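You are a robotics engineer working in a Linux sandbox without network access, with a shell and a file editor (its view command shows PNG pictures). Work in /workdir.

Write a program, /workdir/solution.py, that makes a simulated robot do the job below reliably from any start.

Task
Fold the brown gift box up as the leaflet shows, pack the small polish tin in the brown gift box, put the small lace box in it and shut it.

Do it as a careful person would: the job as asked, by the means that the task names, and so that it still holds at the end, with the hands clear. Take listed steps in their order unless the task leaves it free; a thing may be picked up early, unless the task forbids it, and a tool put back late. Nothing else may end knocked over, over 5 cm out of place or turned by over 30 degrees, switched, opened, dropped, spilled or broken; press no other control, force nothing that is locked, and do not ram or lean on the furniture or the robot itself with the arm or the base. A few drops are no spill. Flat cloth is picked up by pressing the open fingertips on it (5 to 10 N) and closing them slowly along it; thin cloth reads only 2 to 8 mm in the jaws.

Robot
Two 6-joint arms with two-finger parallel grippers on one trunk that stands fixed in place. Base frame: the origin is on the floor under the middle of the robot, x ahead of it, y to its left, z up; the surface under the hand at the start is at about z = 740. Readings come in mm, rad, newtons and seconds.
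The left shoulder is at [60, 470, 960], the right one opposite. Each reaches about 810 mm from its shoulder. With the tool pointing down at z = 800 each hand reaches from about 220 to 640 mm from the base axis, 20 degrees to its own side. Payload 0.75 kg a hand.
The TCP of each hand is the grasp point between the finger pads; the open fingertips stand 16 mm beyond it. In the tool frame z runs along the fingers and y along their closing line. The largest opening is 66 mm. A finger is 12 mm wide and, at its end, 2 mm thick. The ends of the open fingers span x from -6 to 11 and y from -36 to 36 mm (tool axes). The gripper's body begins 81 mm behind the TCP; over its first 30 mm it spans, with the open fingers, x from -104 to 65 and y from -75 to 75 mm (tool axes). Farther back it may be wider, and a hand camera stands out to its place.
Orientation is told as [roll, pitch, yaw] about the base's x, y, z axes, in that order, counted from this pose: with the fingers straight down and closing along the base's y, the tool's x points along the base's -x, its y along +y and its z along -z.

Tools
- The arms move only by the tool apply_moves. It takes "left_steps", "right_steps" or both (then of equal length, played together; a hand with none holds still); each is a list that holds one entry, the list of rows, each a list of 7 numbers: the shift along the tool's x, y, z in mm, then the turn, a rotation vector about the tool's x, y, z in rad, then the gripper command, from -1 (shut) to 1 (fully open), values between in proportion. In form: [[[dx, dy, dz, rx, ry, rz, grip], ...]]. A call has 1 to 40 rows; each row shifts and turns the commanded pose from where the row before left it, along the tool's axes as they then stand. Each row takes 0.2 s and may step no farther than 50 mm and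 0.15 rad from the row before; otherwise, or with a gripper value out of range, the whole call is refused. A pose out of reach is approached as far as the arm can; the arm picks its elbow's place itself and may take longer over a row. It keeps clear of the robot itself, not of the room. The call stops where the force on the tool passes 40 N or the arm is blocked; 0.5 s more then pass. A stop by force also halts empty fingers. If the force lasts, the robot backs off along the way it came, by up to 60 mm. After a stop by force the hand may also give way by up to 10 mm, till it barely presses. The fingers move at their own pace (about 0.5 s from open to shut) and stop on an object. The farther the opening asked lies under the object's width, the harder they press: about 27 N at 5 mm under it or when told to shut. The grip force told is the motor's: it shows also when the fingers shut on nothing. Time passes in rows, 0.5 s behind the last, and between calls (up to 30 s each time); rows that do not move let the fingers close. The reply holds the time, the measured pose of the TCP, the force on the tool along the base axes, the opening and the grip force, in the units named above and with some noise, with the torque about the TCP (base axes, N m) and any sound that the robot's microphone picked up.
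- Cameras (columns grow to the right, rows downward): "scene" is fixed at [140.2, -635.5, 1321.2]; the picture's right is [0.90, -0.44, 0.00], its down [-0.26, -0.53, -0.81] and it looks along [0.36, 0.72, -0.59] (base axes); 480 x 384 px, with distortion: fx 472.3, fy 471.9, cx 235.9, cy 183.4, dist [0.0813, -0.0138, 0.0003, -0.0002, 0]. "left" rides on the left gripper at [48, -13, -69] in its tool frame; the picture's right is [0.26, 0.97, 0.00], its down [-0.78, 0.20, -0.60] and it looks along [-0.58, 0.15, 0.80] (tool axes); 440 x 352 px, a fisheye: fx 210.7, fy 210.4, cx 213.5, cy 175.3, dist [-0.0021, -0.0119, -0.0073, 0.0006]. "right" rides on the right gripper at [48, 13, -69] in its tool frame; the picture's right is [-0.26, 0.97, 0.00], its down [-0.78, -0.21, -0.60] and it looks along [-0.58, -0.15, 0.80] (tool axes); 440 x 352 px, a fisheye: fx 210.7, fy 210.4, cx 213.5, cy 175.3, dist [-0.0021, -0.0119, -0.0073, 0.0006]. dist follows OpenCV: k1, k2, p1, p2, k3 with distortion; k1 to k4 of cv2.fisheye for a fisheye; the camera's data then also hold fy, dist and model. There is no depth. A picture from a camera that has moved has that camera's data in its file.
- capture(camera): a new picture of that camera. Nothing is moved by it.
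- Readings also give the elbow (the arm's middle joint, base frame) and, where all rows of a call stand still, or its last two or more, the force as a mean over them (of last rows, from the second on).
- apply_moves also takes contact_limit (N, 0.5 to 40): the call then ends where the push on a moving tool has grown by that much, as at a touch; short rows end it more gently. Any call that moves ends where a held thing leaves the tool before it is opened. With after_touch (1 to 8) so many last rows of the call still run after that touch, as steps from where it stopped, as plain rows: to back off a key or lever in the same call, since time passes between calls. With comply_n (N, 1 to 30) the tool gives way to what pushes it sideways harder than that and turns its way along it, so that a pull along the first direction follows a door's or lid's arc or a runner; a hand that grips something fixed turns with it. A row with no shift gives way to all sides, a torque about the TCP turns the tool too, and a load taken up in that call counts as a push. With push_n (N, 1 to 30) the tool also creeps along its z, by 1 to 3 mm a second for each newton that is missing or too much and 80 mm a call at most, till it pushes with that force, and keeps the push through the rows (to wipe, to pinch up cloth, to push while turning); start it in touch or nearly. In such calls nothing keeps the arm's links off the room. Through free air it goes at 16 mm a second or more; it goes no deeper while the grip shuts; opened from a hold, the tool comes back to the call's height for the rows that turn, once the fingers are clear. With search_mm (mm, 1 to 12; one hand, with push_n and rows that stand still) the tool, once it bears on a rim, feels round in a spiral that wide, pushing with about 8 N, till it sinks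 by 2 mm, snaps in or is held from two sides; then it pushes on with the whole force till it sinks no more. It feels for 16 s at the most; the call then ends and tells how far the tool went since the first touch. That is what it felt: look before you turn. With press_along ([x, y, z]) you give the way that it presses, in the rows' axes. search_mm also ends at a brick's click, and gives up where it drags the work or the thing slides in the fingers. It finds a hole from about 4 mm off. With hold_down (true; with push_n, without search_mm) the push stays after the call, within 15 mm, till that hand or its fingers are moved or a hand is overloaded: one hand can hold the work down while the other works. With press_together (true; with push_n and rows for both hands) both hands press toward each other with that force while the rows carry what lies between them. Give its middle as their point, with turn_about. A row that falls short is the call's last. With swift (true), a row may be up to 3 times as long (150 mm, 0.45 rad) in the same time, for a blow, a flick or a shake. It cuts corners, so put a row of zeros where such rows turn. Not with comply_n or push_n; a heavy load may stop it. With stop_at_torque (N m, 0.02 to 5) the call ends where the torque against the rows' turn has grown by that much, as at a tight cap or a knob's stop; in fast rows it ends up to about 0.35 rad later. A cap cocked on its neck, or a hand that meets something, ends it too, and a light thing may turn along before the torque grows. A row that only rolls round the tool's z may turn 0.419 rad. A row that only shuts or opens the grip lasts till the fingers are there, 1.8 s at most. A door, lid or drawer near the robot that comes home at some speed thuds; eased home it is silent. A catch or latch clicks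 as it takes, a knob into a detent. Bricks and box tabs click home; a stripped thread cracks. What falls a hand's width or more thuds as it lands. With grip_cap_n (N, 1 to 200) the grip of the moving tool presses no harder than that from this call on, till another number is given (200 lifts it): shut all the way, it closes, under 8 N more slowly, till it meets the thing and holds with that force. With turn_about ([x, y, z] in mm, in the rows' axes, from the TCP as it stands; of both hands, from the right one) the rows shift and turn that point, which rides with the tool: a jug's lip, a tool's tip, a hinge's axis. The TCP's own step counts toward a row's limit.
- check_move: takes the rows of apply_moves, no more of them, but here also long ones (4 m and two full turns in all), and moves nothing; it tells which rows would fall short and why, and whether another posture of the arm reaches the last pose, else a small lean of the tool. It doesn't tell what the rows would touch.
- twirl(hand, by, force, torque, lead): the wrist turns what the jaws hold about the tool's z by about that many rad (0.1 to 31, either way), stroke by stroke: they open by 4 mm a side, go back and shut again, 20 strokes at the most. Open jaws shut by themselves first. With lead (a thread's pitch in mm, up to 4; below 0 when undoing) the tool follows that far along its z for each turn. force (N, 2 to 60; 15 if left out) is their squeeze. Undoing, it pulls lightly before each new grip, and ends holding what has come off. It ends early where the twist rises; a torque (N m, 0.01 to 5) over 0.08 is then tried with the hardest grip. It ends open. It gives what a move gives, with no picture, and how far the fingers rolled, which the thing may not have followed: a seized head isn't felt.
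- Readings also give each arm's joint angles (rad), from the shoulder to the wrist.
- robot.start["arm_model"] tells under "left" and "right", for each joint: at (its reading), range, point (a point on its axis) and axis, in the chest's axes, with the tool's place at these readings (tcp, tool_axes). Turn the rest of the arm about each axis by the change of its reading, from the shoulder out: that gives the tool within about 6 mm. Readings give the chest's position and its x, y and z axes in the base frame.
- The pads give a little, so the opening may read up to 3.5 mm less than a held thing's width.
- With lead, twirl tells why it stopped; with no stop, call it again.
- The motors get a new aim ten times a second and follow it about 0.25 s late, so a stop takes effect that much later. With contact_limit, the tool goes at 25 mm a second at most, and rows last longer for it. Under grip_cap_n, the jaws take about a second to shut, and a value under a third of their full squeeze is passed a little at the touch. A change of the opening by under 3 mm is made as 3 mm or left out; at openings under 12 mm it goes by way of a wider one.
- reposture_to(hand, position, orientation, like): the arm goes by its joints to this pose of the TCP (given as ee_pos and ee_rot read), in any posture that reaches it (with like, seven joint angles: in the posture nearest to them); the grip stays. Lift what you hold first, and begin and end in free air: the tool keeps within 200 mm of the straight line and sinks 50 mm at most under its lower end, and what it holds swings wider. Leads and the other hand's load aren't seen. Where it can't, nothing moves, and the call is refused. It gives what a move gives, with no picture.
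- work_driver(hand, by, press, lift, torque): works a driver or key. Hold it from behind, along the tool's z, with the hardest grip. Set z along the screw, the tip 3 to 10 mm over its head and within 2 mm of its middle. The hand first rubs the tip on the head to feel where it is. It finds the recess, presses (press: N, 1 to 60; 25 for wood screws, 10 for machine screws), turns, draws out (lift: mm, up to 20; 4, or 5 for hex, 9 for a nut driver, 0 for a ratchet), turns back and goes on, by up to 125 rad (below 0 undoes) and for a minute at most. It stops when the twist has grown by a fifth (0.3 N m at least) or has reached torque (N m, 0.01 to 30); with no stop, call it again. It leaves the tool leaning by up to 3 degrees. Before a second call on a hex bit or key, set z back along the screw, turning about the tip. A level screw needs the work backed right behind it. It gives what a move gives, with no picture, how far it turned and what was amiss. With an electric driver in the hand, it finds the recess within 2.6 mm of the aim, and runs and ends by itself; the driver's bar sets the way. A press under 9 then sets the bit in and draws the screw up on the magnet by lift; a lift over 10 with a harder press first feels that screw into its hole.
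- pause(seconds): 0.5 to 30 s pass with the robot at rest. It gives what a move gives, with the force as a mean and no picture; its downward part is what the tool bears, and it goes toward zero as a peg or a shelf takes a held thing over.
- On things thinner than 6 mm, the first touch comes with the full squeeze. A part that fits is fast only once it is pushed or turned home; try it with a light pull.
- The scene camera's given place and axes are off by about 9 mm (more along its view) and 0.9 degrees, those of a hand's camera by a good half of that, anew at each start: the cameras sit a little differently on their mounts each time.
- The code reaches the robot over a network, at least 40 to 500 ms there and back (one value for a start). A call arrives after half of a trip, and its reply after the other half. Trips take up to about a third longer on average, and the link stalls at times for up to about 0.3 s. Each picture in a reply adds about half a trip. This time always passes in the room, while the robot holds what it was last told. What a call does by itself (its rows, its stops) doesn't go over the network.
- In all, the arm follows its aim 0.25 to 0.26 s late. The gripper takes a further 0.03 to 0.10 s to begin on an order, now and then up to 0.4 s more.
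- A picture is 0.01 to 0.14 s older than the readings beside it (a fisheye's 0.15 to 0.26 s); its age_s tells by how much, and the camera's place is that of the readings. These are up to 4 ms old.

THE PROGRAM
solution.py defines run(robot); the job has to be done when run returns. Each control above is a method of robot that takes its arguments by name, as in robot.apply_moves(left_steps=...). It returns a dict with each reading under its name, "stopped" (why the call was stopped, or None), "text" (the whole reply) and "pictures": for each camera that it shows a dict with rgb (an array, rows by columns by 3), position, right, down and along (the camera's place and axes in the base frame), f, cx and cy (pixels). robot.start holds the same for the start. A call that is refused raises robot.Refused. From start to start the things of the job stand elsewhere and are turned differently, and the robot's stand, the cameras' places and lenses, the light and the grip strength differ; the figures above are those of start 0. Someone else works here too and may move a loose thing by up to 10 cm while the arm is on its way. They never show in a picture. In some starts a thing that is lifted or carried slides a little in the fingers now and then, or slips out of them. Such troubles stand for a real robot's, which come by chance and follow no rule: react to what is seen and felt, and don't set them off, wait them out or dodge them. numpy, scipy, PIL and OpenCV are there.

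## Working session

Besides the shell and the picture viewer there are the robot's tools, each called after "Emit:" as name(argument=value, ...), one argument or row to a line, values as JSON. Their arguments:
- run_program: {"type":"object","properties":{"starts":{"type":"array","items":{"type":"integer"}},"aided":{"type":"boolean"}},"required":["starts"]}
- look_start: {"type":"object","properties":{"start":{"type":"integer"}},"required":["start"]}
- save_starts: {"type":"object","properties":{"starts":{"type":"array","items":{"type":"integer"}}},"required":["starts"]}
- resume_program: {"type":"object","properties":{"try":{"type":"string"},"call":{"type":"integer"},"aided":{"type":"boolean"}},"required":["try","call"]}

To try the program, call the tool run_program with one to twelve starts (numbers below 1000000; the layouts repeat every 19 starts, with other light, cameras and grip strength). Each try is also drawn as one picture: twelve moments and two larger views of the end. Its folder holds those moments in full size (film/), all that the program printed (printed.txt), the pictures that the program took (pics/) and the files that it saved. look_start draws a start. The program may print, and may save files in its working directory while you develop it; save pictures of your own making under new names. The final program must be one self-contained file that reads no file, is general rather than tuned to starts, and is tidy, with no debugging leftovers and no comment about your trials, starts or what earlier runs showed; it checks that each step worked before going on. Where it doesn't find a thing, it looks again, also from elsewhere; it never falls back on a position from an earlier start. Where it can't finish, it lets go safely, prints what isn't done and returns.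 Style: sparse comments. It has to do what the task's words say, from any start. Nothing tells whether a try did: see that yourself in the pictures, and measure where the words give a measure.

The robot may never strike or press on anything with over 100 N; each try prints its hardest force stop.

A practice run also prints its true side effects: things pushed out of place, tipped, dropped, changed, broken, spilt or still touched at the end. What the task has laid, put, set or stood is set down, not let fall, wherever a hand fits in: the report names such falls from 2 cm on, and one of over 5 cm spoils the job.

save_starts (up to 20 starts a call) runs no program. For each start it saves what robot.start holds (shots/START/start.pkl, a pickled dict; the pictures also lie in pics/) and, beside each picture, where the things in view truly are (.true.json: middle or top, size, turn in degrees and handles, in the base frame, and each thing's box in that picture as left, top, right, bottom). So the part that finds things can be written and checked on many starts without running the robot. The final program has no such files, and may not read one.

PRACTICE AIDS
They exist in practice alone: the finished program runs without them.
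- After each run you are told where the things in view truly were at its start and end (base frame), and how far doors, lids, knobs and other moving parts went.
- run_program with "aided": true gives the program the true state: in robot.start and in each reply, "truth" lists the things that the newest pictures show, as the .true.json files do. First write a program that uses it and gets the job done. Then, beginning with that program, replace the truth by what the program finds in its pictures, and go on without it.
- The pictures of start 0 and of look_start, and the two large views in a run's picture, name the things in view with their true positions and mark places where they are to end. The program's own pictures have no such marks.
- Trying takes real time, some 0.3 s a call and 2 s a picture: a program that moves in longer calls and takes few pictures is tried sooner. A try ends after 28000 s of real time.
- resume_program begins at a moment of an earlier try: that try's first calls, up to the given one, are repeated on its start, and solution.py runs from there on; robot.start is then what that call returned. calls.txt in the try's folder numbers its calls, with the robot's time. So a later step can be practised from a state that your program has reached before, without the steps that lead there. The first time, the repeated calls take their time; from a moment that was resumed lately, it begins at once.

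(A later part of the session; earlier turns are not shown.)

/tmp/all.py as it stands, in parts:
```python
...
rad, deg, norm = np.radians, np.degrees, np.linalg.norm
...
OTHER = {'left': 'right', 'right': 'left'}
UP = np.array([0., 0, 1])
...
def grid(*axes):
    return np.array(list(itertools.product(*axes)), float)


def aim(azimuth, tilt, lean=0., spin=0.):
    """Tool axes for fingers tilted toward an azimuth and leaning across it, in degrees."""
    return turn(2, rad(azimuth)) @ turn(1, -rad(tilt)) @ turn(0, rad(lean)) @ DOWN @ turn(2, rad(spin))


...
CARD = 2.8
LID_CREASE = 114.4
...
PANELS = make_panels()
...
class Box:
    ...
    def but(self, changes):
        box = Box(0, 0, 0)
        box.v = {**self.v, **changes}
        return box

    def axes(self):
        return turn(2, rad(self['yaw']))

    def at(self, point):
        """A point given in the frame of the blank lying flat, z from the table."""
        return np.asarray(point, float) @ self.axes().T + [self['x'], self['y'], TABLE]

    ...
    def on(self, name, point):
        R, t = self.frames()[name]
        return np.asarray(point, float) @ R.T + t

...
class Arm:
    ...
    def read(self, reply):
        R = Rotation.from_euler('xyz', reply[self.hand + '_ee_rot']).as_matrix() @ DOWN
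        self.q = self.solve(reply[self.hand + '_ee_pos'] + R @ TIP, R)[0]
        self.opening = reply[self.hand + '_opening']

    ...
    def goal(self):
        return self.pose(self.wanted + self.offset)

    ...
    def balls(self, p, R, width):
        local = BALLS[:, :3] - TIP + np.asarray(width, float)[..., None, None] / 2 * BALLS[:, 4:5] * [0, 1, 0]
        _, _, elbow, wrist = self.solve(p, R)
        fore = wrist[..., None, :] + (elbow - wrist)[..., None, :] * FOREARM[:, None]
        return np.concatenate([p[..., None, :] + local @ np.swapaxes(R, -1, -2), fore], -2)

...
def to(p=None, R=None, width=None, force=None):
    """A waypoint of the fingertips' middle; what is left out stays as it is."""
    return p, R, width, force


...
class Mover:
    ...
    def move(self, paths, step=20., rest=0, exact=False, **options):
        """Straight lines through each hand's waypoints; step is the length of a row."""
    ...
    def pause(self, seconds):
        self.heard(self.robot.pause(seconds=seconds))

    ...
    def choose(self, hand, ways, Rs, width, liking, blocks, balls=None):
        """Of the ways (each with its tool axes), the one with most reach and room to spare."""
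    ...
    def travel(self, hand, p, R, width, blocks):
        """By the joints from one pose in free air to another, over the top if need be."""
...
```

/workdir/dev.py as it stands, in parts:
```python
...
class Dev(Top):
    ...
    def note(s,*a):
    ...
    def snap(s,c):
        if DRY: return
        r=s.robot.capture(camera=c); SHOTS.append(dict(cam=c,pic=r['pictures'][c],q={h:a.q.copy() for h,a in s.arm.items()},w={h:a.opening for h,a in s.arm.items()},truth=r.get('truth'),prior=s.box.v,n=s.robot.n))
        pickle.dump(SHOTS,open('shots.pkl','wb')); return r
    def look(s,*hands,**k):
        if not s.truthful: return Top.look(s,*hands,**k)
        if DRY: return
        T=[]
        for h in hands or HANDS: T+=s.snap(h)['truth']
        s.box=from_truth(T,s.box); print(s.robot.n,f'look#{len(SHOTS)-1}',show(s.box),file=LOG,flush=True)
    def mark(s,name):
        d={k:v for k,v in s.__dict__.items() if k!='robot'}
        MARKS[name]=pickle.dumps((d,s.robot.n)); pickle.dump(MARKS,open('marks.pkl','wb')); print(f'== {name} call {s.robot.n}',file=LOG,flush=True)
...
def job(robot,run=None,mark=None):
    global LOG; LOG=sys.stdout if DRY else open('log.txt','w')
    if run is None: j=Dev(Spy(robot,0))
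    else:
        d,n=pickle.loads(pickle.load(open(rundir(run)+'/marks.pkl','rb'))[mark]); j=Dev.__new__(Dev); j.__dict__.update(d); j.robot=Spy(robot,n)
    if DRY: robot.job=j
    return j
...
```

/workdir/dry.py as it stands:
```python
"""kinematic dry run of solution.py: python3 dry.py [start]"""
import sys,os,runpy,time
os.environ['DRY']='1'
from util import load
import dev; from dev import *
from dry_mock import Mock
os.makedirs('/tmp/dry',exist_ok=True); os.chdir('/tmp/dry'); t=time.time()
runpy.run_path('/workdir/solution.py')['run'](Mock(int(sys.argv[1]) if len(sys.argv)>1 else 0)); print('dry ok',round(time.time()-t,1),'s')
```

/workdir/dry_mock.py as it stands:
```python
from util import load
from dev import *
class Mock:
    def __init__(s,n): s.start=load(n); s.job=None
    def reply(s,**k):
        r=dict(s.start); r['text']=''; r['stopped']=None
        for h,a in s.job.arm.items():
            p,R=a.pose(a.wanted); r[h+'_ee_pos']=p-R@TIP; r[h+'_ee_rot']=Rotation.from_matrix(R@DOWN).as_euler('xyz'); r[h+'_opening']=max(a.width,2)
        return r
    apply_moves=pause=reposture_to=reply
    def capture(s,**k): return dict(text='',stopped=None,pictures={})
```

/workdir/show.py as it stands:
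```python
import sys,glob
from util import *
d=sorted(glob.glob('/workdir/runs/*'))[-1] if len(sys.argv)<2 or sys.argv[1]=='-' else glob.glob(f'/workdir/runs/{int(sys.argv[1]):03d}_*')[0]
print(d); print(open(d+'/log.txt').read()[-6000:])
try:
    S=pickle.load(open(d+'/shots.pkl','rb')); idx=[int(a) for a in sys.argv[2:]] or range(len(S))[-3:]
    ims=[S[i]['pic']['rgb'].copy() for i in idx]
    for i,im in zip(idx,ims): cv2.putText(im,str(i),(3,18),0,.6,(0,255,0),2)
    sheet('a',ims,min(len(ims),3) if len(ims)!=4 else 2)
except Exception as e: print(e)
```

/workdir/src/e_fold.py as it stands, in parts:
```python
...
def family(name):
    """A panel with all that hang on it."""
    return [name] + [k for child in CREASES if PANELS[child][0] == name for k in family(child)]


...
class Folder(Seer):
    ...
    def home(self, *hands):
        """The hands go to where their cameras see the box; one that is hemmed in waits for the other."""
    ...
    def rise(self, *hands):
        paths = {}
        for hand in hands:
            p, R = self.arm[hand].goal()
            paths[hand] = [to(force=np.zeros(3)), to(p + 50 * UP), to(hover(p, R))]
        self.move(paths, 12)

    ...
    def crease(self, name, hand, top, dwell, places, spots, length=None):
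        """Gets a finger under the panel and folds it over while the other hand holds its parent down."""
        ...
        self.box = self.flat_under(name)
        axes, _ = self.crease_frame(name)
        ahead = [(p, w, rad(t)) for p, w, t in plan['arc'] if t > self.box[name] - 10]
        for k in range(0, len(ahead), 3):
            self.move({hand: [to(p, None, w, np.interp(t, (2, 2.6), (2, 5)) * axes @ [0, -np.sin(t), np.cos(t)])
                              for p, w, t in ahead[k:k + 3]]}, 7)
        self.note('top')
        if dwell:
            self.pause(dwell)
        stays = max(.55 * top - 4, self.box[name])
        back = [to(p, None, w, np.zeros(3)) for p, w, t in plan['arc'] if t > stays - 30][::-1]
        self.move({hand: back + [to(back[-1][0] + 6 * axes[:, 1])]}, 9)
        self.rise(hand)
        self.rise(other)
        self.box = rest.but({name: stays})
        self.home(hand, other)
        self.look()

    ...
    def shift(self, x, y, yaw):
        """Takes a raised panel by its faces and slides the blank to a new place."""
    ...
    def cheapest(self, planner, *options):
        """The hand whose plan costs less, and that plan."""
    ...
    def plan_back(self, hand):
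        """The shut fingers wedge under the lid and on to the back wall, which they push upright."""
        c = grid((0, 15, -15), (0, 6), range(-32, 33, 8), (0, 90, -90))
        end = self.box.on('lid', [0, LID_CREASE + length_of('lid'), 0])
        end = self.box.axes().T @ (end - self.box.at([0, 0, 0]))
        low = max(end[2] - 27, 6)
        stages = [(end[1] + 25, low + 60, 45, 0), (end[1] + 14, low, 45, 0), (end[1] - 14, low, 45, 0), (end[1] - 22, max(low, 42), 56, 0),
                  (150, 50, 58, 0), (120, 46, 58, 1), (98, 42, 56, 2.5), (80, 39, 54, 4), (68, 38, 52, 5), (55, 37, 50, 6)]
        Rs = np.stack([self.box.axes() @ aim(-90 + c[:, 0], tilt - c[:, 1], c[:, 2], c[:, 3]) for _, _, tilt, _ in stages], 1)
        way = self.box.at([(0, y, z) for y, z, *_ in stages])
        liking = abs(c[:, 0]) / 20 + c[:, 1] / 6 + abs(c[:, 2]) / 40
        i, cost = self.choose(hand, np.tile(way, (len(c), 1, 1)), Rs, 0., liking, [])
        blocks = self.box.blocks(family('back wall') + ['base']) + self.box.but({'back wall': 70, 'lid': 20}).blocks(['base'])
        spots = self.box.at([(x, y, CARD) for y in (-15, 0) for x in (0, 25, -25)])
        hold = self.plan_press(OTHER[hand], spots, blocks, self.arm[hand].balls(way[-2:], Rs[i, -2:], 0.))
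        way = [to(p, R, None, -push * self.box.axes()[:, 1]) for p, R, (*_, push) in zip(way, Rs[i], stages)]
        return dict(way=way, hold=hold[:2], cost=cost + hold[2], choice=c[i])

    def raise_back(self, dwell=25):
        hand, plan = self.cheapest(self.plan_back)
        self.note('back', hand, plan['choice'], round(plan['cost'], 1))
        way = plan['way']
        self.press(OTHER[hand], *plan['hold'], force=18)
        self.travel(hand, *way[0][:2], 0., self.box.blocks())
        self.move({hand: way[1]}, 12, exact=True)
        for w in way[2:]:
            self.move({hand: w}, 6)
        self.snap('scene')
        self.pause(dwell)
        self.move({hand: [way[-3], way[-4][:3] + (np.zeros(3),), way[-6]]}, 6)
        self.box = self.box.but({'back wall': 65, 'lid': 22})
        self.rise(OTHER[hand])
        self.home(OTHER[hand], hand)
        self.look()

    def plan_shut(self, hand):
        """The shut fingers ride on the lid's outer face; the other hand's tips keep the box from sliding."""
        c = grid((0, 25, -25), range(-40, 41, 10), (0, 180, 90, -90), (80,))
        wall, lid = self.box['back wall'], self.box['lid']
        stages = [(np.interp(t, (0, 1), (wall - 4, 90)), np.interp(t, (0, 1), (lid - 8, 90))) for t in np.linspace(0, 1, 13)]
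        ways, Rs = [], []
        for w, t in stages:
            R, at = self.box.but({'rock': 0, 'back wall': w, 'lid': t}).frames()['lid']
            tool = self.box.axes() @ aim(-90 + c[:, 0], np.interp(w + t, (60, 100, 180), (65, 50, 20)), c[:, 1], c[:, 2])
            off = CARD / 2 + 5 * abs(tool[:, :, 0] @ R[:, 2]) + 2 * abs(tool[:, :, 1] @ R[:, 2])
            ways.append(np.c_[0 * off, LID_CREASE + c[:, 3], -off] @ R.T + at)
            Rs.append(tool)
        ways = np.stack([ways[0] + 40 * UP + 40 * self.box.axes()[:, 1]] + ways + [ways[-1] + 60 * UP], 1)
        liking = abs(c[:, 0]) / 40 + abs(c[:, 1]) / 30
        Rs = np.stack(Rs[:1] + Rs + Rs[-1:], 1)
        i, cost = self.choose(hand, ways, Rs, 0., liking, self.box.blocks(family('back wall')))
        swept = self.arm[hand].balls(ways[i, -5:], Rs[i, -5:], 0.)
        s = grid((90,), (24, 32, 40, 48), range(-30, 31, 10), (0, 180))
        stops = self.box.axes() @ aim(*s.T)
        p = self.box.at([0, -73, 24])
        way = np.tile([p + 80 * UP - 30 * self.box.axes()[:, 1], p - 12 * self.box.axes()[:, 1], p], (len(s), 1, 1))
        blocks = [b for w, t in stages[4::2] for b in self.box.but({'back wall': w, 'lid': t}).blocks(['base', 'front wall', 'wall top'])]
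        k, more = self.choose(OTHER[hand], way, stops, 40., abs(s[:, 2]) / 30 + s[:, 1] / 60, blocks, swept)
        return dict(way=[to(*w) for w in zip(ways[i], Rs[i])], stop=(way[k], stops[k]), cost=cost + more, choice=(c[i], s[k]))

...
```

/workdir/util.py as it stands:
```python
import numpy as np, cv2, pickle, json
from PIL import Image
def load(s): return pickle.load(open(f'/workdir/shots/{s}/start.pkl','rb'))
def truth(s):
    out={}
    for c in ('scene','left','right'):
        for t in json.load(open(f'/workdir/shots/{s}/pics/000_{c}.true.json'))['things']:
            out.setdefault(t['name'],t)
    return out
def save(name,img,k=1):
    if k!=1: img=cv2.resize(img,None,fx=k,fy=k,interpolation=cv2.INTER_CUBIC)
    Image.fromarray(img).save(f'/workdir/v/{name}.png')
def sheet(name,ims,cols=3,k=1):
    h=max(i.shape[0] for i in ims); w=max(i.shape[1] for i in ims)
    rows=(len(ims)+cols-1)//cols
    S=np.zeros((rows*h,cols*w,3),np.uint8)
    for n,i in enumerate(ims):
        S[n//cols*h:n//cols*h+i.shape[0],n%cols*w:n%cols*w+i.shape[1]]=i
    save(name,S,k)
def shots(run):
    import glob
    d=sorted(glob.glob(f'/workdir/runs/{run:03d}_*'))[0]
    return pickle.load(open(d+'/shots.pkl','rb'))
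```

View /workdir/v/a.png

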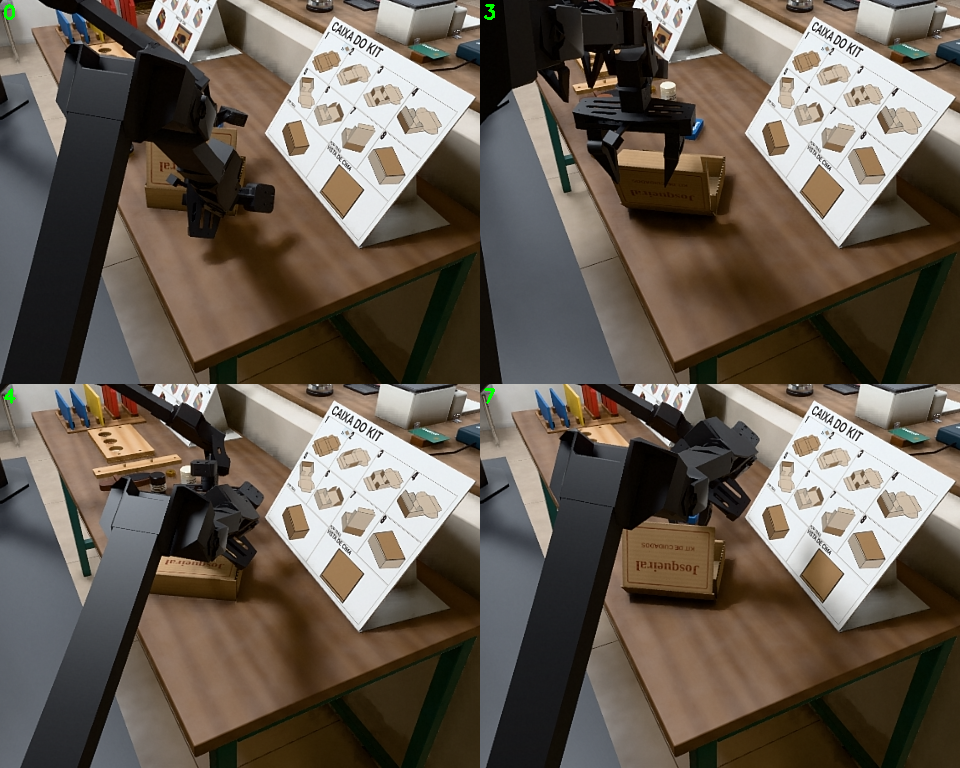

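```bash
cd /workdir && cat > solution.py <<'E'
import sys; sys.path.insert(0,'/workdir')
from dev import *
@guarded
def run(robot):
    j=job(robot,48,'pressed'); j.verbose=True
    p,R=j.arm['right'].goal()
    for n in (4,8,12):
        for _ in range(n): j.pause(30)
        j.move({'right':to(force=np.zeros(3))},5,rest=1)
        for dz in (15,35,70,100):
            j.move({'right':to(p+dz*UP+j.box.axes()[:,1]*dz*.2)},6,rest=3)
        j.pause(10); j.note('after',n)
        j.move({'right':[to(p+40*UP),to(p),to(force=-5*UP)]},6,rest=3)
E
WHY=1 python3 dry.py
```

```text
341 after 4 | 
356 after 8 | 
375 after 12 | 
dry ok 0.1 s
```

Emit:
resume_program(
  try="048_start0",
  call=331,
  aided=true,
)

```text
start 0: the program ran to its end; ended at 1795 s after 45 calls; force stops 0; side effects: none; picture: runs/049_start0/film.png
truly, at the start (base frame, mm): brown gift box middle [395.0, 29.0, 741.0], turned 175.0 degrees; small polish tin middle [316.0, 283.0, 749.0], turned -86.0 degrees; brown gift box inside top [395.0, 28.0, 743.0], turned 175.0 degrees; small lace box middle [538.0, 285.0, 749.0], turned -131.0 degrees; shoe cream jar middle [378.0, 455.0, 766.0], turned -85.0 degrees; shoe cream jar middle [463.0, 455.0, 766.0], turned -100.0 degrees; brown gift box right back ear middle [277.0, -50.0, 741.0], turned to 0.0 degrees (shut 90.0, open 0.0); brown gift box right side middle [285.0, 40.0, 741.0], turned to 0.0 degrees (shut 90.0, open 0.0); shoe cream jar middle [548.0, 455.0, 766.0], turned -70.0 degrees; brown gift box back wall middle [387.0, -61.0, 741.0], turned to -0.0 degrees (shut 90.0, open 0.0); brown gift box right lid wing middle [279.0, -140.0, 741.0], turned to 0.0 degrees (shut 90.0, open 0.0); foot rest middle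 [403.0, 540.0, 753.0], turned 0.0 degrees; brown gift box lid middle [379.0, -146.0, 741.0], turned to -0.0 degrees (shut 90.0, open 0.0); brown gift box right front ear middle [293.0, 132.0, 741.0], turned to -0.0 degrees (shut 90.0, open 0.0); brown gift box inner wall middle [408.0, 174.0, 741.0], turned to -0.0 degrees (shut 90.0, open 0.0); thumb nut middle [528.0, 540.0, 747.0], turned 0.0 degrees
truly, at the end (base frame, mm): brown gift box middle [387.0, 36.0, 741.0], turned 147.0 degrees; small polish tin middle [316.0, 283.0, 749.0], turned -86.0 degrees; brown gift box inside top [386.0, 35.0, 743.0], turned 147.0 degrees; small lace box middle [538.0, 285.0, 749.0], turned -131.0 degrees; brown gift box wall top middle [422.0, 90.0, 790.0], turned to 88.2 degrees (shut 90.0, open 0.0); brown gift box inner wall middle [420.0, 86.0, 766.0], turned to 90.9 degrees (shut 90.0, open 0.0); brown gift box front wall middle [424.0, 92.0, 766.0], turned to 89.4 degrees (shut 90.0, open 0.0); brown gift box left side middle [460.0, -11.0, 766.0], turned to 89.5 degrees (shut 90.0, open 0.0); brown gift box right side middle [315.0, 84.0, 766.0], turned to 89.6 degrees (shut 90.0, open 0.0); brown gift box left back ear middle [407.0, -44.0, 766.0], turned to 103.5 degrees (shut 90.0, open 0.0); brown gift box right back ear middle [306.0, 22.0, 766.0], turned to 103.5 degrees (shut 90.0, open 0.0); brown gift box back wall middle [338.0, -39.0, 749.0], turned to 18.2 degrees (shut 90.0, open 0.0); brown gift box lid flap middle [345.0, -28.0, 871.0], turned to 104.2 degrees (shut 90.0, open 0.0); brown gift box left lid wing middle [406.0, -79.0, 818.0], turned to 100.0 degrees (shut 90.0, open 0.0); brown gift box lid middle [331.0, -50.0, 818.0], turned to 79.7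 degrees (shut 90.0, open 0.0); leaflet middle [719.0, -6.0, 873.0], turned -97.0 degrees
truly, parts that move: brown gift box right back ear turns from 90 (shut) to 0 (open) degrees: 0 at the start, 0 to 172 on the way, 103.5 at the end; brown gift box right side turns from 90 (shut) to 0 (open) degrees: 0 at the start, 0 to 90.3 on the way, 89.6 at the end; brown gift box back wall turns from 90 (shut) to 0 (open) degrees: -0 at the start, -1.5 to 91.4 on the way, 18.2 at the end; brown gift box right lid wing turns from 90 (shut) to 0 (open) degrees: 0 at the start, 0 to 125.2 on the way, 103 at the end; brown gift box lid turns from 90 (shut) to 0 (open) degrees: -0 at the start, -0 to 130.4 on the way, 79.7 at the end; brown gift box right front ear turns from 90 (shut) to 0 (open) degrees: -0 at the start, -0 to -0 on the way, -0 at the end; brown gift box inner wall turns from 90 (shut) to 0 (open) degrees: -0 at the start, -0 to 90.9 on the way, 90.9 at the end; brown gift box lid flap turns from 90 (shut) to 0 (open) degrees: 103.6 at the start, 102.3 to 111.1 on the way, 104.2 at the end
```

```bash
cd /workdir && python3 show.py - | sed 's/Le\[[^]]*\]//; s/dq\[[^]]*\]\[[^]]*\]//'
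```

```text
/workdir/runs/049_start0
336   run R[ -2 -13  55]w0   Re[-1.6 -0.   1.8] | bw=88 lid=90 lf=103
337   run R[-1 -8 68]w0   Re[-1.3  2.3 -1. ] | bw=86 lid=82 rbe=89
338   run R[-1 -3 86]w0   Re[-1.1  3.6 -2.4] | bw=84 lid=71
339   run R[  0   4 121]w0   Re[ 0.3  3.5 -2.3] | bw=78 lid=59
340   run R[ -1  10 152]w0   Re[-1.   3.3 -1.7] | bw=53
341 after 4   Re[-1.4  3.8  0.8] | x=413.1 y=73.2 yaw=146.3 fw=89 wt=88 iw=91 bw=53 lid=58 lf=103 rs=90 rfe=90 rbe=89 rlw=103 ls=90 lfe=90 lbe=88 llw=100
342   run R[-1 -7 48]w0   Re[-0.7  6.2 -5.7] | x=387.6 y=33.5 bw=29 lid=130 rbe=172 rlw=123 lbe=172 llw=122
351   run R[  0 -14  57]w0   Re[-0.3 -0.3  3.2] | y=34.6 yaw=144.9 bw=35 lid=121 rbe=169 rlw=110 lbe=170 llw=107
352   run R[-2 -8 66]w0   Re[-1.7  2.7 -2.7] | x=386.1 y=31.7 lid=113 rbe=163 lbe=165
353   run R[-2 -3 87]w0   Re[-1.8  3.8 -1.9] | x=387.2 y=36.1 yaw=146.8 lid=101 rbe=155 lbe=158
354   run R[ -1   4 122]w0   Re[-1.   3.9 -1.6] | bw=28 lid=82 rbe=104 rlw=103 lbe=104 llw=100
355   run R[ -1  10 151]w0   Re[-0.9  3.8 -2.7] | 
356 after 8   Re[-1.4  4.5 -0.4] | x=387.3 y=36.2 yaw=146.7 fw=89 wt=88 iw=91 bw=28 lid=82 lf=103 rs=90 rfe=90 rbe=104 rlw=103 ls=90 lfe=90 lbe=104 llw=100
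357   run R[-2 -3 38]w0   Re[ -1.6  10.7 -15.6] dq[ 1  7 20 30 11  2][100000] | bw=18 lid=80
370   run R[ -1 -12  55]w0   Re[-0.6  1.7  1.2] | 
371   run R[-2 -7 66]w0   Re[-2.2  3.5 -2.1] | 
372   run R[-2 -3 86]w0   Re[-2.3  3.4 -2.6] | 
373   run R[ -2   5 122]w0   Re[-2.   4.3 -1.7] | 
374   run R[ -3  10 151]w0   Re[-2.8  3.8 -2.2] | 
375 after 12   Re[-3.3  4.5 -0.2] | x=387.2 y=36.2 yaw=146.8 fw=89 wt=88 iw=91 bw=18 lid=80 lf=104 rs=90 rfe=90 rbe=104 rlw=103 ls=90 lfe=90 lbe=104 llw=100
376   run R[-2 -1 37]w0   Re[ -2.   11.9 -16.5] dq[ 2  6 25 30 12  2][100000] | 

[Errno 2] No such file or directory: '/workdir/runs/049_start0/shots.pkl'
```

```bash
cd /workdir
python3 - <<'E'
s=open('/workdir/src/e_fold.py').read()
s=s[:s.index("\n    def plan_shut(")]
s=s.replace("        self.snap('scene')\n        self.pause(dwell)\n        self.move({hand: [way[-3]","        self.pause(dwell)\n        self.move({hand: [way[-3]")
s=s.replace("(98, 42, 56, 2.5), (80, 39, 54, 4), (68, 38, 52, 5), (55, 37, 50, 6)]","(98, 40, 56, 2), (82, 34, 54, 3), (75, 32, 52, 3.5), (68, 32, 50, 4)]").replace("def raise_back(self, dwell=25)","def raise_back(self, dwell=15)").replace("{'back wall': 65, 'lid': 22}","{'back wall': 49, 'lid': 22}")
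s+='''
    def closing(self, slope, flap=None):
        """The box while its lid, at this angle from the table, is being shut."""
        wall = np.interp(slope, (self.box['back wall'] + self.box['lid'], 125, 146, 168, 180), (self.box['back wall'], 86, 84, 87, 89))
        return self.box.but({'rock': 0, 'back wall': wall, 'lid': slope - wall, 'lid flap': flap or self.box['lid flap']})

    def plan_shut(self, hand):
        """One hand lies astride the lid's crease; the other is a stop, and then tucks the flap in."""
        axes = self.box.axes()
        begin = self.box['back wall'] + self.box['lid'] - 10
        slopes = np.r_[np.linspace(begin, 146, 8), 154, 162, 168, 180]
        c = grid((0,), range(-24, 25, 8), (90, -90))
        ways, Rs, widths = [], [], []
        for slope in slopes:
            box = self.closing(slope)
            upper = box.on('lid', [0, LID_CREASE + 38, -CARD / 2 - 1.5])
            lower = self.closing(max(slope, 146)).on('back wall', [0, 95, -CARD / 2 - 2])
            across = axes.T @ (self.closing(max(slope, 146)).on('lid', [0, LID_CREASE + 38, -CARD / 2 - 1.5]) - lower)
            tool = axes @ aim(-90, np.interp(slope, (80, 146), (8, 0)) + deg(np.arctan2(across[2], -across[1])), c[:, 1], c[:, 2])
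            finger = tool[:, :, 1] * np.sign(tool[:, 2:, 1])
            widths.append(norm(across))
            ways.append(upper - finger * widths[-1] / 2 - tool[:, :, 2] * 5 * abs(np.sin(rad(c[:, 1:2]))))
            Rs.append(tool)
        ways = np.stack([ways[0] + 40 * UP + 50 * axes[:, 1]] + ways, 1)
        Rs, widths = np.stack(Rs[:1] + Rs, 1), widths[:1] + widths
        i, cost = self.choose(hand, ways, Rs, widths, abs(c[:, 1]) / 12, self.box.blocks(family('back wall') + ['base']))
        swept = self.arm[hand].balls(ways[i, -5:], Rs[i, -5:], widths[-5:])

        tucks = [(146, t, 29) for t in (35, 55, 75, 92, 108)] + [(154, 108, 28), (162, 106, 23), (168, 100, 13)]
        tuck = [self.closing(slope, flap).on('lid flap', [0, 237.3 + lever, -CARD / 2 - 3.5]) for slope, flap, lever in tucks]
        stop = self.box.at([(0, -110, 100), (0, -86, 24), (0, -74, 24), (0, -100, 40), (0, -110, 125)])
        way = np.r_[stop, tuck, self.box.at([(0, -85, 85)])]
        s = grid((90,), (36, 44, 52), range(-16, 17, 8), (0, 180))
        tools = axes @ aim(*s.T)
        blocks = [b for slope in slopes[4:] for b in self.closing(slope).blocks(set(PANELS) - {'lid'})]
        liking = abs(s[:, 2]) / 10 + abs(s[:, 1] - 48) / 15
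        k, more = self.choose(OTHER[hand], np.tile(way, (len(s), 1, 1)), tools, 30., liking, [], swept)
        return dict(way=[to(*w) for w in zip(ways[i], Rs[i], widths)], front=[to(p, tools[k], 30.) for p in way], cost=cost + more,
                    choice=(c[i], s[k]))

    def shut(self):
        hand, plan = self.cheapest(self.plan_shut)
        self.note('shut', hand, plan['choice'], round(plan['cost'], 1))
        other, way, front = OTHER[hand], plan['way'], plan['front']
        self.travel(other, *front[0][:3], self.box.blocks())
        self.move({other: front[1:3]}, 8)
        self.travel(hand, *way[0][:3], self.box.blocks())
        self.move({hand: way[1]}, 10, exact=True)
        self.move({hand: way[2:6]}, 6)
        self.move({hand: way[6:9]}, 6, rest=1)
        self.mark('half')
        self.move({other: front[3:6]}, 10, exact=True)
        for w in front[6:10]:
            self.move({other: w}, 4, rest=1)
        self.snap('scene')
        for a, b in zip(way[9:12], front[10:13]):
            self.move({hand: a, other: b}, 4, rest=1)
        self.move({other: front[13]}, 6)
        self.move({hand: way[12]}, 4, rest=1)
        self.move({hand: to(force=-4 * UP)}, 4, rest=2)
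        self.mark('pressed')
        self.box = self.closing(180, 88)
        self.rise(hand)
        self.pause(30)
        self.note('30 s on')
        self.home(hand, other)
        self.pause(30)
        self.look()
'''
open('/workdir/src/e_fold.py','w').write(s)
E
cat > solution.py <<'E'
import sys; sys.path.insert(0,'/workdir')
from dev import *
LID=[(x,y) for x in(0,30,-30) for y in(150,180,130)]
@guarded
def run(robot):
    j=job(robot,45,'rw')
    j.crease('lid flap','right',104,0,(0,-30,30),LID); j.mark('flap')
    j.shift(415,60,145); j.mark('D')
    j.crease('left lid wing','right',160,0,(0,-15,10),LID); j.mark('lw')
    j.raise_back(); j.mark('back');  j.verbose=True
    j.shut(); j.snap('scene')
E
WHY=1 python3 dry.py
```

```text
235 lid flap [ 0. 42.  0. 90. 30.] 1.1 [  0.  150.    4.9] Le[-1.7  0.5  1.6] | 
245 top | 
== flap call 250
250 shift left right side 0.0 | 
== D call 257
257 left lid wing [ 0. 42.  0. 90. 10.] 0.9 [  0.  150.    3.3] | 
269 top | 
== lw call 274
   why left no clear pose for the left hand ['choose']
274 back right [ 0.  0. 16. 90.] 1.7 | 
== back call 293
   why left no clear pose for the left hand ['choose']
293 shut right (array([ 0., 16., 90.]), array([90., 44.,  0.,  0.])) 2.5 | 
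== half call 299
== pressed call 310
312 30 s on | 
dry ok 1.3 s
```

Emit:
resume_program(
  try="045_start0",
  call=235,
  aided=true,
)

```text
start 0: the program ran to its end; ended at 1019 s after 96 calls; force stops 0; side effects: none; picture: runs/050_start0/film.png
truly, at the start (base frame, mm): brown gift box middle [395.0, 29.0, 741.0], turned 175.0 degrees; small polish tin middle [316.0, 283.0, 749.0], turned -86.0 degrees; brown gift box inside top [395.0, 28.0, 743.0], turned 175.0 degrees; small lace box middle [538.0, 285.0, 749.0], turned -131.0 degrees; shoe cream jar middle [378.0, 455.0, 766.0], turned -85.0 degrees; shoe cream jar middle [463.0, 455.0, 766.0], turned -100.0 degrees; brown gift box right back ear middle [277.0, -50.0, 741.0], turned to 0.0 degrees (shut 90.0, open 0.0); brown gift box right side middle [285.0, 40.0, 741.0], turned to 0.0 degrees (shut 90.0, open 0.0); shoe cream jar middle [548.0, 455.0, 766.0], turned -70.0 degrees; brown gift box back wall middle [387.0, -61.0, 741.0], turned to -0.0 degrees (shut 90.0, open 0.0); brown gift box right lid wing middle [279.0, -140.0, 741.0], turned to 0.0 degrees (shut 90.0, open 0.0); foot rest middle [403.0, 540.0, 753.0], turned 0.0 degrees; brown gift box lid middle [379.0, -146.0, 741.0], turned to -0.0 degrees (shut 90.0, open 0.0); brown gift box right front ear middle [293.0, 132.0, 741.0], turned to -0.0 degrees (shut 90.0, open 0.0); brown gift box inner wall middle [408.0, 174.0, 741.0], turned to -0.0 degrees (shut 90.0, open 0.0); thumb nut middle [528.0, 540.0, 747.0], turned 0.0 degrees
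truly, at the end (base frame, mm): brown gift box middle [455.0, 139.0, 741.0], turned 154.0 degrees; small polish tin middle [316.0, 283.0, 749.0], turned -86.0 degrees; brown gift box inside top [454.0, 137.0, 743.0], turned 154.0 degrees; small lace box middle [538.0, 285.0, 749.0], turned -131.0 degrees; brown gift box right lid wing middle [343.0, 86.0, 845.0], turned to 103.0 degrees (shut 90.0, open 0.0); brown gift box lid flap middle [403.0, 31.0, 915.0], turned to 36.3 degrees (shut 90.0, open 0.0); brown gift box right side middle [377.0, 176.0, 766.0], turned to 90.2 degrees (shut 90.0, open 0.0); brown gift box right back ear middle [375.0, 109.0, 765.0], turned to 92.6 degrees (shut 90.0, open 0.0); brown gift box lid middle [406.0, 37.0, 838.0], turned to 27.1 degrees (shut 90.0, open 0.0); brown gift box left lid wing middle [490.0, 15.0, 845.0], turned to 80.8 degrees (shut 90.0, open 0.0); brown gift box back wall middle [419.0, 65.0, 760.0], turned to 49.1 degrees (shut 90.0, open 0.0); brown gift box front wall middle [484.0, 199.0, 766.0], turned to 89.4 degrees (shut 90.0, open 0.0); brown gift box left back ear middle [482.0, 57.0, 766.0], turned to 91.8 degrees (shut 90.0, open 0.0); brown gift box left side middle [533.0, 101.0, 766.0], turned to 89.4 degrees (shut 90.0, open 0.0); shoe cream jar middle [378.0, 455.0, 766.0], turned -85.0 degrees; shoe cream jar middle [463.0, 455.0, 766.0], turned -100.0 degrees
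truly, parts that move: brown gift box right back ear turns from 90 (shut) to 0 (open) degrees: 0 at the start, -40.7 to 155.5 on the way, 92.6 at the end; brown gift box right side turns from 90 (shut) to 0 (open) degrees: 0 at the start, 0 to 94.8 on the way, 90.2 at the end; brown gift box back wall turns from 90 (shut) to 0 (open) degrees: -0 at the start, -1.7 to 90.6 on the way, 49.1 at the end; brown gift box right lid wing turns from 90 (shut) to 0 (open) degrees: 0 at the start, 0 to 172 on the way, 103 at the end; brown gift box lid turns from 90 (shut) to 0 (open) degrees: -0 at the start, -0 to 56.6 on the way, 27.1 at the end; brown gift box right front ear turns from 90 (shut) to 0 (open) degrees: -0 at the start, -41.1 to 154.9 on the way, 89.6 at the end; brown gift box inner wall turns from 90 (shut) to 0 (open) degrees: -0 at the start, -0 to 110.2 on the way, 92.1 at the end; brown gift box lid flap turns from 90 (shut) to 0 (open) degrees: 5.5 at the start, 5.5 to 78 on the way, 36.3 at the end
```

```bash
cd /workdir && python3 show.py - | cut -c1-210 | tail -48
```

```text
/workdir/runs/050_start0
235 lid flap [ 0. 42.  0. 90. 30.] 1.1 [  0.  150.    4.9] Le[-1.7  0.5  1.6] | x=398.6 y=90.2 yaw=195.7 fw=89 wt=87 iw=92 lid=15 lf=6 rs=90 rfe=90 rbe=93 rlw=103 ls=89 lfe=90 lbe=92
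245 top Le[-1.9 -5.6 -1.2] Re[ 0.2  3.5 -3. ] | x=399.9 y=95.0 yaw=194.0 rock=9 fw=89 wt=87 iw=92 bw=-2 lid=12 lf=78 rs=90 rfe=90 rbe=93 rlw=103 ls=89 lfe=90 lbe=92
252 look#1 x=397.3 y=90.1 yaw=196.2 fw=89 wt=87 iw=92 bw=-2 lid=15 lf=38 rs=90 rfe=90 rbe=93 rlw=103 ls=89 lfe=90 lbe=92
== flap call 252
252 shift left right side 0.0 Le[3.2 1.6 3.8] Re[-1.9  2.6  3.3] | x=397.3 y=90.1 yaw=196.2 fw=89 wt=87 iw=92 bw=-2 lid=15 lf=38 rs=90 rfe=90 rbe=93 rlw=103 ls=89 lfe=90 lbe=92
261 look#3 x=413.7 y=57.2 yaw=144.7 fw=89 wt=87 iw=92 lid=16 lf=38 rs=90 rfe=90 rbe=93 rlw=103 ls=90 lfe=90 lbe=92
== D call 261
261 left lid wing [ 0. 42.  0. 90. 10.] 0.8 [  0.  150.    3.3] Le[1.7 2.2 2.4] Re[-3.2  1.4  1. ] | x=413.7 y=57.2 yaw=144.7 fw=89 wt=87 iw=92 lid=16 lf=38 rs=90 rfe=90 rbe=93 rlw=103 ls=90 lfe=90 lbe=92
273 top Le[ 2.2 -2.4 -1.3] Re[ 2.9  1.9 -1.7] | x=409.3 y=63.9 yaw=144.3 rock=11 fw=89 wt=87 iw=92 lid=13 lf=38 rs=90 rfe=90 rbe=93 rlw=103 ls=89 lfe=90 lbe=92 llw=159
280 look#5 x=409.0 y=63.6 yaw=144.1 fw=89 wt=87 iw=92 lid=15 lf=38 rs=90 rfe=90 rbe=93 rlw=103 ls=91 lfe=90 lbe=92 llw=82
== lw call 280
280 back right [ 0.  0. 24. 90.] 2.1 Le[0.1 2.8 3.9] Re[-1.8  2.   2. ] | x=409.0 y=63.6 yaw=144.1 fw=89 wt=87 iw=92 lid=15 lf=38 rs=90 rfe=90 rbe=93 rlw=103 ls=91 lfe=90 lbe=92 llw=82
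301 look#7 x=408.7 y=64.9 yaw=144.3 fw=89 wt=87 iw=92 bw=47 lid=23 lf=36 rs=90 rfe=90 rbe=93 rlw=103 ls=90 lfe=90 lbe=92 llw=82
== back call 301
301 shut right (array([ 0., 24., 90.]), array([90., 44.,  0.,  0.])) 2.7 Le[ 0.7 -0.9  1.9] Re[-3.2 -1.  -1.4] | x=408.7 y=64.9 yaw=144.3 fw=89 wt=87 iw=92 bw=47 lid=23 lf=36 rs=90 rfe=90 rbe=93 rlw=103 ls=90 l
302   travel L[   0 -108  102]w30 Le[0.  1.5 2. ] Re[-3.2 -2.7 -1.2] | 
303   shut L[ -5 -74  28]w30 Le[-5.1 -0.2  4.2] Re[-3.3 -3.1 -1.2] | 
304   travel R[ -1 185  86]w53 Le[-5.2  0.3  5.3] | 
305   shut R[ -1 136  43]w53 Le[-5.3  0.3  5.8] Re[-0.4  1.2 -2. ] | rs=91
306   trim R[ -1 133  45]w53 Le[-5.4  0.5  6.1] | 
307   trim R[  3 137  47]w53 Le[-5.4  0.5  6.3] Re[3.7 1.6 1.7] | 
308   shut R[ 1 87 61]w53 Le[-5.6  0.3  7.1] Re[ 1.4  1.9 -2. ] | bw=75 lid=31
309   shut R[ 1 60 54]w53 Le[-6.  -0.6  7.5] Re[1.8 0.7 2.2] | y=65.8 bw=91 lid=41
== half call 309
310   shut L[ -4 -59 128]w30 Le[-4.2  0.8  5.3] Re[ 1.6 -0.3  2.3] | 
311   trim L[ -2 -60 124]w30 Le[-1.9 -1.   2. ] Re[ 1.6 -0.5  2.3] | 
312   trim L[  1 -58 120]w30 Le[ 1.1  1.2 -2.4] Re[ 1.6 -0.5  2.3] | 
313   shut L[  3 -57 108]w30 Le[ 2.8  1.6 -3.8] Re[ 1.6 -0.7  2.3] | rs=91
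314   shut L[  2 -56  99]w30 Le[ 2.  -0.3 -3. ] Re[ 1.6 -0.8  2.2] | 
315   shut L[  3 -50  93]w30 Le[ 2.7 -0.6 -3.1] Re[ 1.5 -1.   2.2] | 
316   shut L[  2 -44  87]w30 Le[ 1.9 -1.3 -4.3] Re[ 1.7 -1.1  1.9] | 
318   shut R[-2 57 55]w53 L[ -2 -49  76]w30 Le[-2.4 -1.   0.1] Re[-0.8  0.2  4.7] | x=438.1 y=108.2 yaw=147.2 bw=62 lid=30
319   shut R[-2 57 46]w50 L[ -3 -53  64]w30 Le[-3.1 -0.1 -0.6] Re[-1.   2.7 -2.1] | x=444.2 y=118.0 bw=53 lid=28
320   shut R[-1 56 44]w50 L[ -1 -57  63]w30 Re[-0.3  2.7 -2.3] | x=446.1 y=122.3
321   shut L[  0 -86  87]w30 Le[-0.1 -1.2  1.8] Re[-0.1  2.4 -2.2] | 
322   shut R[-2 54 39]w47 Le[-0.6 -1.5  3. ] Re[-0.8  3.4 -3.7] | x=450.7 y=134.0 yaw=151.5
323   shut R[-1 61 30]w47 Le[-0.8 -1.8  3.7] Re[ -0.   10.4 -12.5] dq[ 0 10 15 26  9 -3][100001] | bw=51
== pressed call 323
324   rise R[-22  76 131]w47 Le[-1.5 -2.1  4.9] Re[-0.8  3.  -1.9] | x=455.0 y=138.5 yaw=154.2 bw=49
325 30 s on Le[-3.2 -3.3 11.8] dq[ -4 -17 -13  -6  12   7][111100] Re[-1.9  5.1  3.6] | x=455.0 y=138.5 yaw=154.2 fw=89 wt=87 iw=92 bw=49 lid=27 lf=36 rs=90 rfe=90 rbe=93 rlw=103 ls=89 lfe=90 lbe=92 llw=81
326   travel R[-12 221 191]w66 Le[-3.2 -3.4 12.4] dq[ -4 -17 -16  -7  15   8][111100] Re[-3.1  1.6  0.5] | 
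327   travel L[184 -25 187]w66 Le[ 2.3 -0.8 -3.4] Re[-2.8  3.   1. ] | 
330 look#10 x=455.1 y=138.5 yaw=154.2 fw=89 wt=87 iw=92 bw=49 lid=27 lf=36 rs=90 rfe=90 rbe=93 rlw=103 ls=89 lfe=90 lbe=92 llw=81
```

```bash
cd /workdir
python3 - <<'E'
s=open('/workdir/src/e_fold.py').read()
s=s.replace("(self.box['back wall'] + self.box['lid'], 125, 146, 168, 180), (self.box['back wall'], 86, 84, 87, 89))","(self.box['back wall'] + self.box['lid'], 130), (self.box['back wall'], 90))")
s=s.replace("np.r_[np.linspace(begin, 146, 8), 154, 162, 168, 180]","np.r_[np.linspace(begin, 153, 8), 158, 163, 169, 181]")
s=s.replace("LID_CREASE + 38","LID_CREASE + 57").replace("max(slope, 146)","max(slope, 153)").replace("[0, 95, -CARD / 2 - 2]","[0, 102, -CARD / 2 - 2]").replace("np.interp(slope, (80, 146), (8, 0))","np.interp(slope, (80, 153), (22, 0))")
s=s.replace("tucks = [(146, t, 29) for t in (35, 55, 75, 92, 108)] + [(154, 108, 28), (162, 106, 23), (168, 100, 13)]","tucks = [(153, t, 31) for t in np.linspace(self.box['lid flap'] - 25, 108, 5)] + [(158, 108, 30), (163, 106, 23), (169, 100, 13)]")
s=s.replace("(0, -110, 125)]","(0, -115, 130)]")
s=s.replace("self.move({hand: way[6:9]}, 6, rest=1)","self.move({hand: way[6:9]}, 6, rest=1, exact=True)")
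open('/workdir/src/e_fold.py','w').write(s)
E
cat > solution.py <<'E'
import sys; sys.path.insert(0,'/workdir')
from dev import *
@guarded
def run(robot):
    j=job(robot,50,'back'); j.verbose=True
    j.shut(); j.snap('scene')
E
WHY=1 python3 dry.py
```

```text
   why left no clear pose for the left hand ['choose']
301 shut right (array([ 0., 24., 90.]), array([90., 44.,  0.,  0.])) 2.7 Le[ 0.7 -0.9  1.9] Re[-3.2 -1.  -1.4] | 
== half call 307
== pressed call 318
320 30 s on | 
dry ok 0.1 s
```

Emit:
resume_program(
  try="050_start0",
  call=301,
  aided=true,
)

```text
start 0: the program ran to its end; ended at 1022 s after 32 calls; force stops 0; side effects: none; picture: runs/051_start0/film.png
truly, at the start (base frame, mm): brown gift box middle [395.0, 29.0, 741.0], turned 175.0 degrees; small polish tin middle [316.0, 283.0, 749.0], turned -86.0 degrees; brown gift box inside top [395.0, 28.0, 743.0], turned 175.0 degrees; small lace box middle [538.0, 285.0, 749.0], turned -131.0 degrees; shoe cream jar middle [378.0, 455.0, 766.0], turned -85.0 degrees; shoe cream jar middle [463.0, 455.0, 766.0], turned -100.0 degrees; brown gift box right back ear middle [277.0, -50.0, 741.0], turned to 0.0 degrees (shut 90.0, open 0.0); brown gift box right side middle [285.0, 40.0, 741.0], turned to 0.0 degrees (shut 90.0, open 0.0); shoe cream jar middle [548.0, 455.0, 766.0], turned -70.0 degrees; brown gift box back wall middle [387.0, -61.0, 741.0], turned to -0.0 degrees (shut 90.0, open 0.0); brown gift box right lid wing middle [279.0, -140.0, 741.0], turned to 0.0 degrees (shut 90.0, open 0.0); foot rest middle [403.0, 540.0, 753.0], turned 0.0 degrees; brown gift box lid middle [379.0, -146.0, 741.0], turned to -0.0 degrees (shut 90.0, open 0.0);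 brown gift box right front ear middle [293.0, 132.0, 741.0], turned to -0.0 degrees (shut 90.0, open 0.0); brown gift box inner wall middle [408.0, 174.0, 741.0], turned to -0.0 degrees (shut 90.0, open 0.0); thumb nut middle [528.0, 540.0, 747.0], turned 0.0 degrees
truly, at the end (base frame, mm): brown gift box middle [462.0, 170.0, 741.0], turned 159.0 degrees; small polish tin middle [316.0, 283.0, 749.0], turned -86.0 degrees; brown gift box inside top [461.0, 169.0, 743.0], turned 159.0 degrees; small lace box middle [538.0, 285.0, 749.0], turned -131.0 degrees; brown gift box right lid wing middle [355.0, 108.0, 845.0], turned to 102.9 degrees (shut 90.0, open 0.0); brown gift box lid flap middle [420.0, 60.0, 916.0], turned to 36.2 degrees (shut 90.0, open 0.0); brown gift box right side middle [381.0, 201.0, 766.0], turned to 90.2 degrees (shut 90.0, open 0.0); brown gift box right back ear middle [384.0, 133.0, 765.0], turned to 92.9 degrees (shut 90.0, open 0.0); brown gift box lid middle [422.0, 66.0, 838.0], turned to 27.2 degrees (shut 90.0, open 0.0); brown gift box back wall middle [433.0, 93.0, 760.0], turned to 49.6 degrees (shut 90.0, open 0.0); brown gift box wall top middle [484.0, 230.0, 790.0], turned to 87.0 degrees (shut 90.0, open 0.0); brown gift box inner wall middle [483.0, 226.0, 766.0], turned to 92.1 degrees (shut 90.0, open 0.0); brown gift box front wall middle [485.0, 233.0, 766.0], turned to 89.4 degrees (shut 90.0, open 0.0); brown gift box left lid wing middle [509.0, 51.0, 845.0], turned to 75.9 degrees (shut 90.0, open 0.0); brown gift box left back ear middle [496.0, 91.0, 766.0], turned to 92.2 degrees (shut 90.0, open 0.0); brown gift box left side middle [543.0, 140.0, 766.0], turned to 89.0 degrees (shut 90.0, open 0.0)
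truly, parts that move: brown gift box right back ear turns from 90 (shut) to 0 (open) degrees: 0 at the start, 0 to 111.2 on the way, 92.9 at the end; brown gift box right side turns from 90 (shut) to 0 (open) degrees: 0 at the start, 0 to 90.3 on the way, 90.2 at the end; brown gift box back wall turns from 90 (shut) to 0 (open) degrees: -0 at the start, -1.6 to 91.4 on the way, 49.6 at the end; brown gift box right lid wing turns from 90 (shut) to 0 (open) degrees: 0 at the start, 0 to 103.1 on the way, 102.9 at the end; brown gift box lid turns from 90 (shut) to 0 (open) degrees: -0 at the start, -0 to 56.6 on the way, 27.2 at the end; brown gift box right front ear turns from 90 (shut) to 0 (open) degrees: -0 at the start, -0 to -0 on the way, -0 at the end; brown gift box inner wall turns from 90 (shut) to 0 (open) degrees: -0 at the start, -0 to 92.1 on the way, 92.1 at the end; brown gift box wall top turns from 90 (shut) to 0 (open) degrees: 87.1 at the start, 87 to 87.1 on the way, 87 at the end
```

```bash
cd /workdir && python3 show.py - 0 3 | cut -c1-200 | tail -34
```

```text
/workdir/runs/051_start0
301 shut right (array([ 0., 24., 90.]), array([90., 44.,  0.,  0.])) 2.7 Le[ 0.7 -0.9  1.9] Re[-3.2 -1.  -1.4] | x=408.7 y=64.8 yaw=144.3 fw=89 wt=87 iw=92 bw=47 lid=23 lf=36 rs=90 rfe=90 rbe=93 rlw=1
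302   travel L[   0 -109  102]w30 Le[0.3 1.4 1.6] Re[-3.2 -2.9 -1.1] | 
303   shut L[ -5 -75  28]w30 Le[-4.6 -0.6  4.2] Re[-3.2 -3.3 -1.1] | 
304   travel R[  0 202  93]w66 Le[-4.8 -0.2  5.6] Re[ 1.3  2.7 -3.3] | 
305   shut R[ -1 150  54]w66 Le[-4.8 -0.1  6. ] Re[ 0.2  1.1 -2.8] | 
306   trim R[ -1 149  58]w66 Le[-5.   0.1  6.2] | 
307   trim R[ -1 148  57]w66 Le[-5.   0.1  6.4] | 
308   shut R[ 1 82 75]w66 Le[-5.2  0.1  7.2] Re[ 1.4  2.4 -2.2] | bw=77 lid=34
309   shut R[ 0 44 70]w65 Le[ -5.2 -12.4   6.6] dq[-21  -9 -11  -5   2  21][010010] Re[ 0.5 -0.9 11.2] | x=415.6 y=75.1 yaw=145.7 fw=90 bw=90 lid=42 llw=80
310   trim R[ 0 43 70]w66 Le[ -5.4 -13.3   6.3] dq[-22  -8 -13  -7   3  21][010010] Re[ 1.3 -1.9 10.9] | rbe=97 lbe=97
311   trim R[ 1 42 69]w66 Le[ -5.5 -13.6   6.6] dq[-23  -9 -12  -6   2  20][010010] Re[ 1.9 -2.9 10.5] | rbe=105 lbe=105
== half call 311
312   shut L[ -4 -72 123]w30 Le[-3.6 -0.7  5. ] Re[ 2.2 -4.4 10.7] | y=77.9 fw=89 rbe=111 lbe=111 llw=77
313   trim L[  0 -73 118]w30 Re[ 2.1 -4.5 10.8] | 
314   trim L[  0 -71 119]w30 Re[ 2.2 -4.6 10.7] | 
315   shut L[  1 -74 102]w30 Le[ 0.7 -0.1 -3.6] Re[ 2.2 -4.7 10.7] | 
316   shut L[  0 -70  89]w30 Le[ 0.4  1.3 -3.5] Re[ 2.2 -4.8 10.7] | 
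317   shut L[  1 -64  79]w30 Le[ 0.8 -0.3 -3. ] Re[ 2.3 -4.9 10.7] dq[ -5 -14  -5 -10  -5  -2][100111] | 
318   shut L[  1 -52  72]w30 Le[ 1.3  0.1 -3.6] Re[ 2.3 -5.  10.7] dq[ -5 -14  -5  -9  -4  -2][100111] | 
320   shut R[ 0 50 37]w66 L[ -4 -56  66]w30 Le[-4.  -1.2 -0.1] Re[  0.6   6.4 -20. ] dq[ -3  30   5   9  -8 -12][101001] | x=446.8 y=134.4 yaw=151.1 bw=54 lid=26 rbe=93 lbe=92
321   shut R[-1 49 35]w66 L[ -4 -57  64]w30 Le[-4.3 -0.3  1.9] Re[ -0.1   6.3 -19.2] dq[ -1  28   9   3 -12  -5][101001] | x=448.7 y=140.0 yaw=152.7
322   shut R[ 0 48 32]w66 L[  1 -60  60]w30 Re[  0.8   7.  -19.5] dq[ -3  29   5  11  -3 -12][101001] | x=451.3 y=148.0 yaw=154.7
323   shut L[ -1 -86  90]w30 Le[-1.  -1.   4.7] Re[  0.8   6.5 -19.8] dq[ -2  32   1   9  -1 -12][101001] | 
324   shut R[ 0 47 26]w63 Le[-1.4 -1.5  5.8] Re[  0.4   6.6 -19.8] dq[-1 30  7  4 -6 -2][101001] | x=456.9 y=161.6 yaw=157.3
325   shut R[-2 51 18]w63 Le[-1.6 -1.6  6.3] Re[ -1.1  11.2 -27.5] dq[ -2  39   9  21  -1 -15][100001] | bw=53
== pressed call 325
326   rise R[-20  50 141]w63 Le[-1.8 -1.8  7.5] | x=461.9 y=170.2 yaw=159.3 bw=50
327 30 s on Le[-3.1 -3.  14.3] dq[ -3 -19 -18  -7  19   8][111100] Re[-0.8 -1.9 10.2] | x=461.9 y=170.2 yaw=159.3 fw=89 wt=87 iw=92 bw=50 lid=27 lf=36 rs=90 rfe=90 rbe=93 rlw=103 ls=89 lfe=90 lbe=92 l
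328   travel R[ -8 219 190]w66 Le[-3.2 -3.1 14.8] dq[ -4 -20 -19  -8  20   9][111100] | 
329   travel L[184 -24 188]w66 Le[ 2.4  0.6 -1.8] | 
332 look#2 x=461.9 y=170.2 yaw=159.3 fw=89 wt=87 iw=92 bw=50 lid=27 lf=36 rs=90 rfe=90 rbe=93 rlw=103 ls=89 lfe=90 lbe=92 llw=76
```

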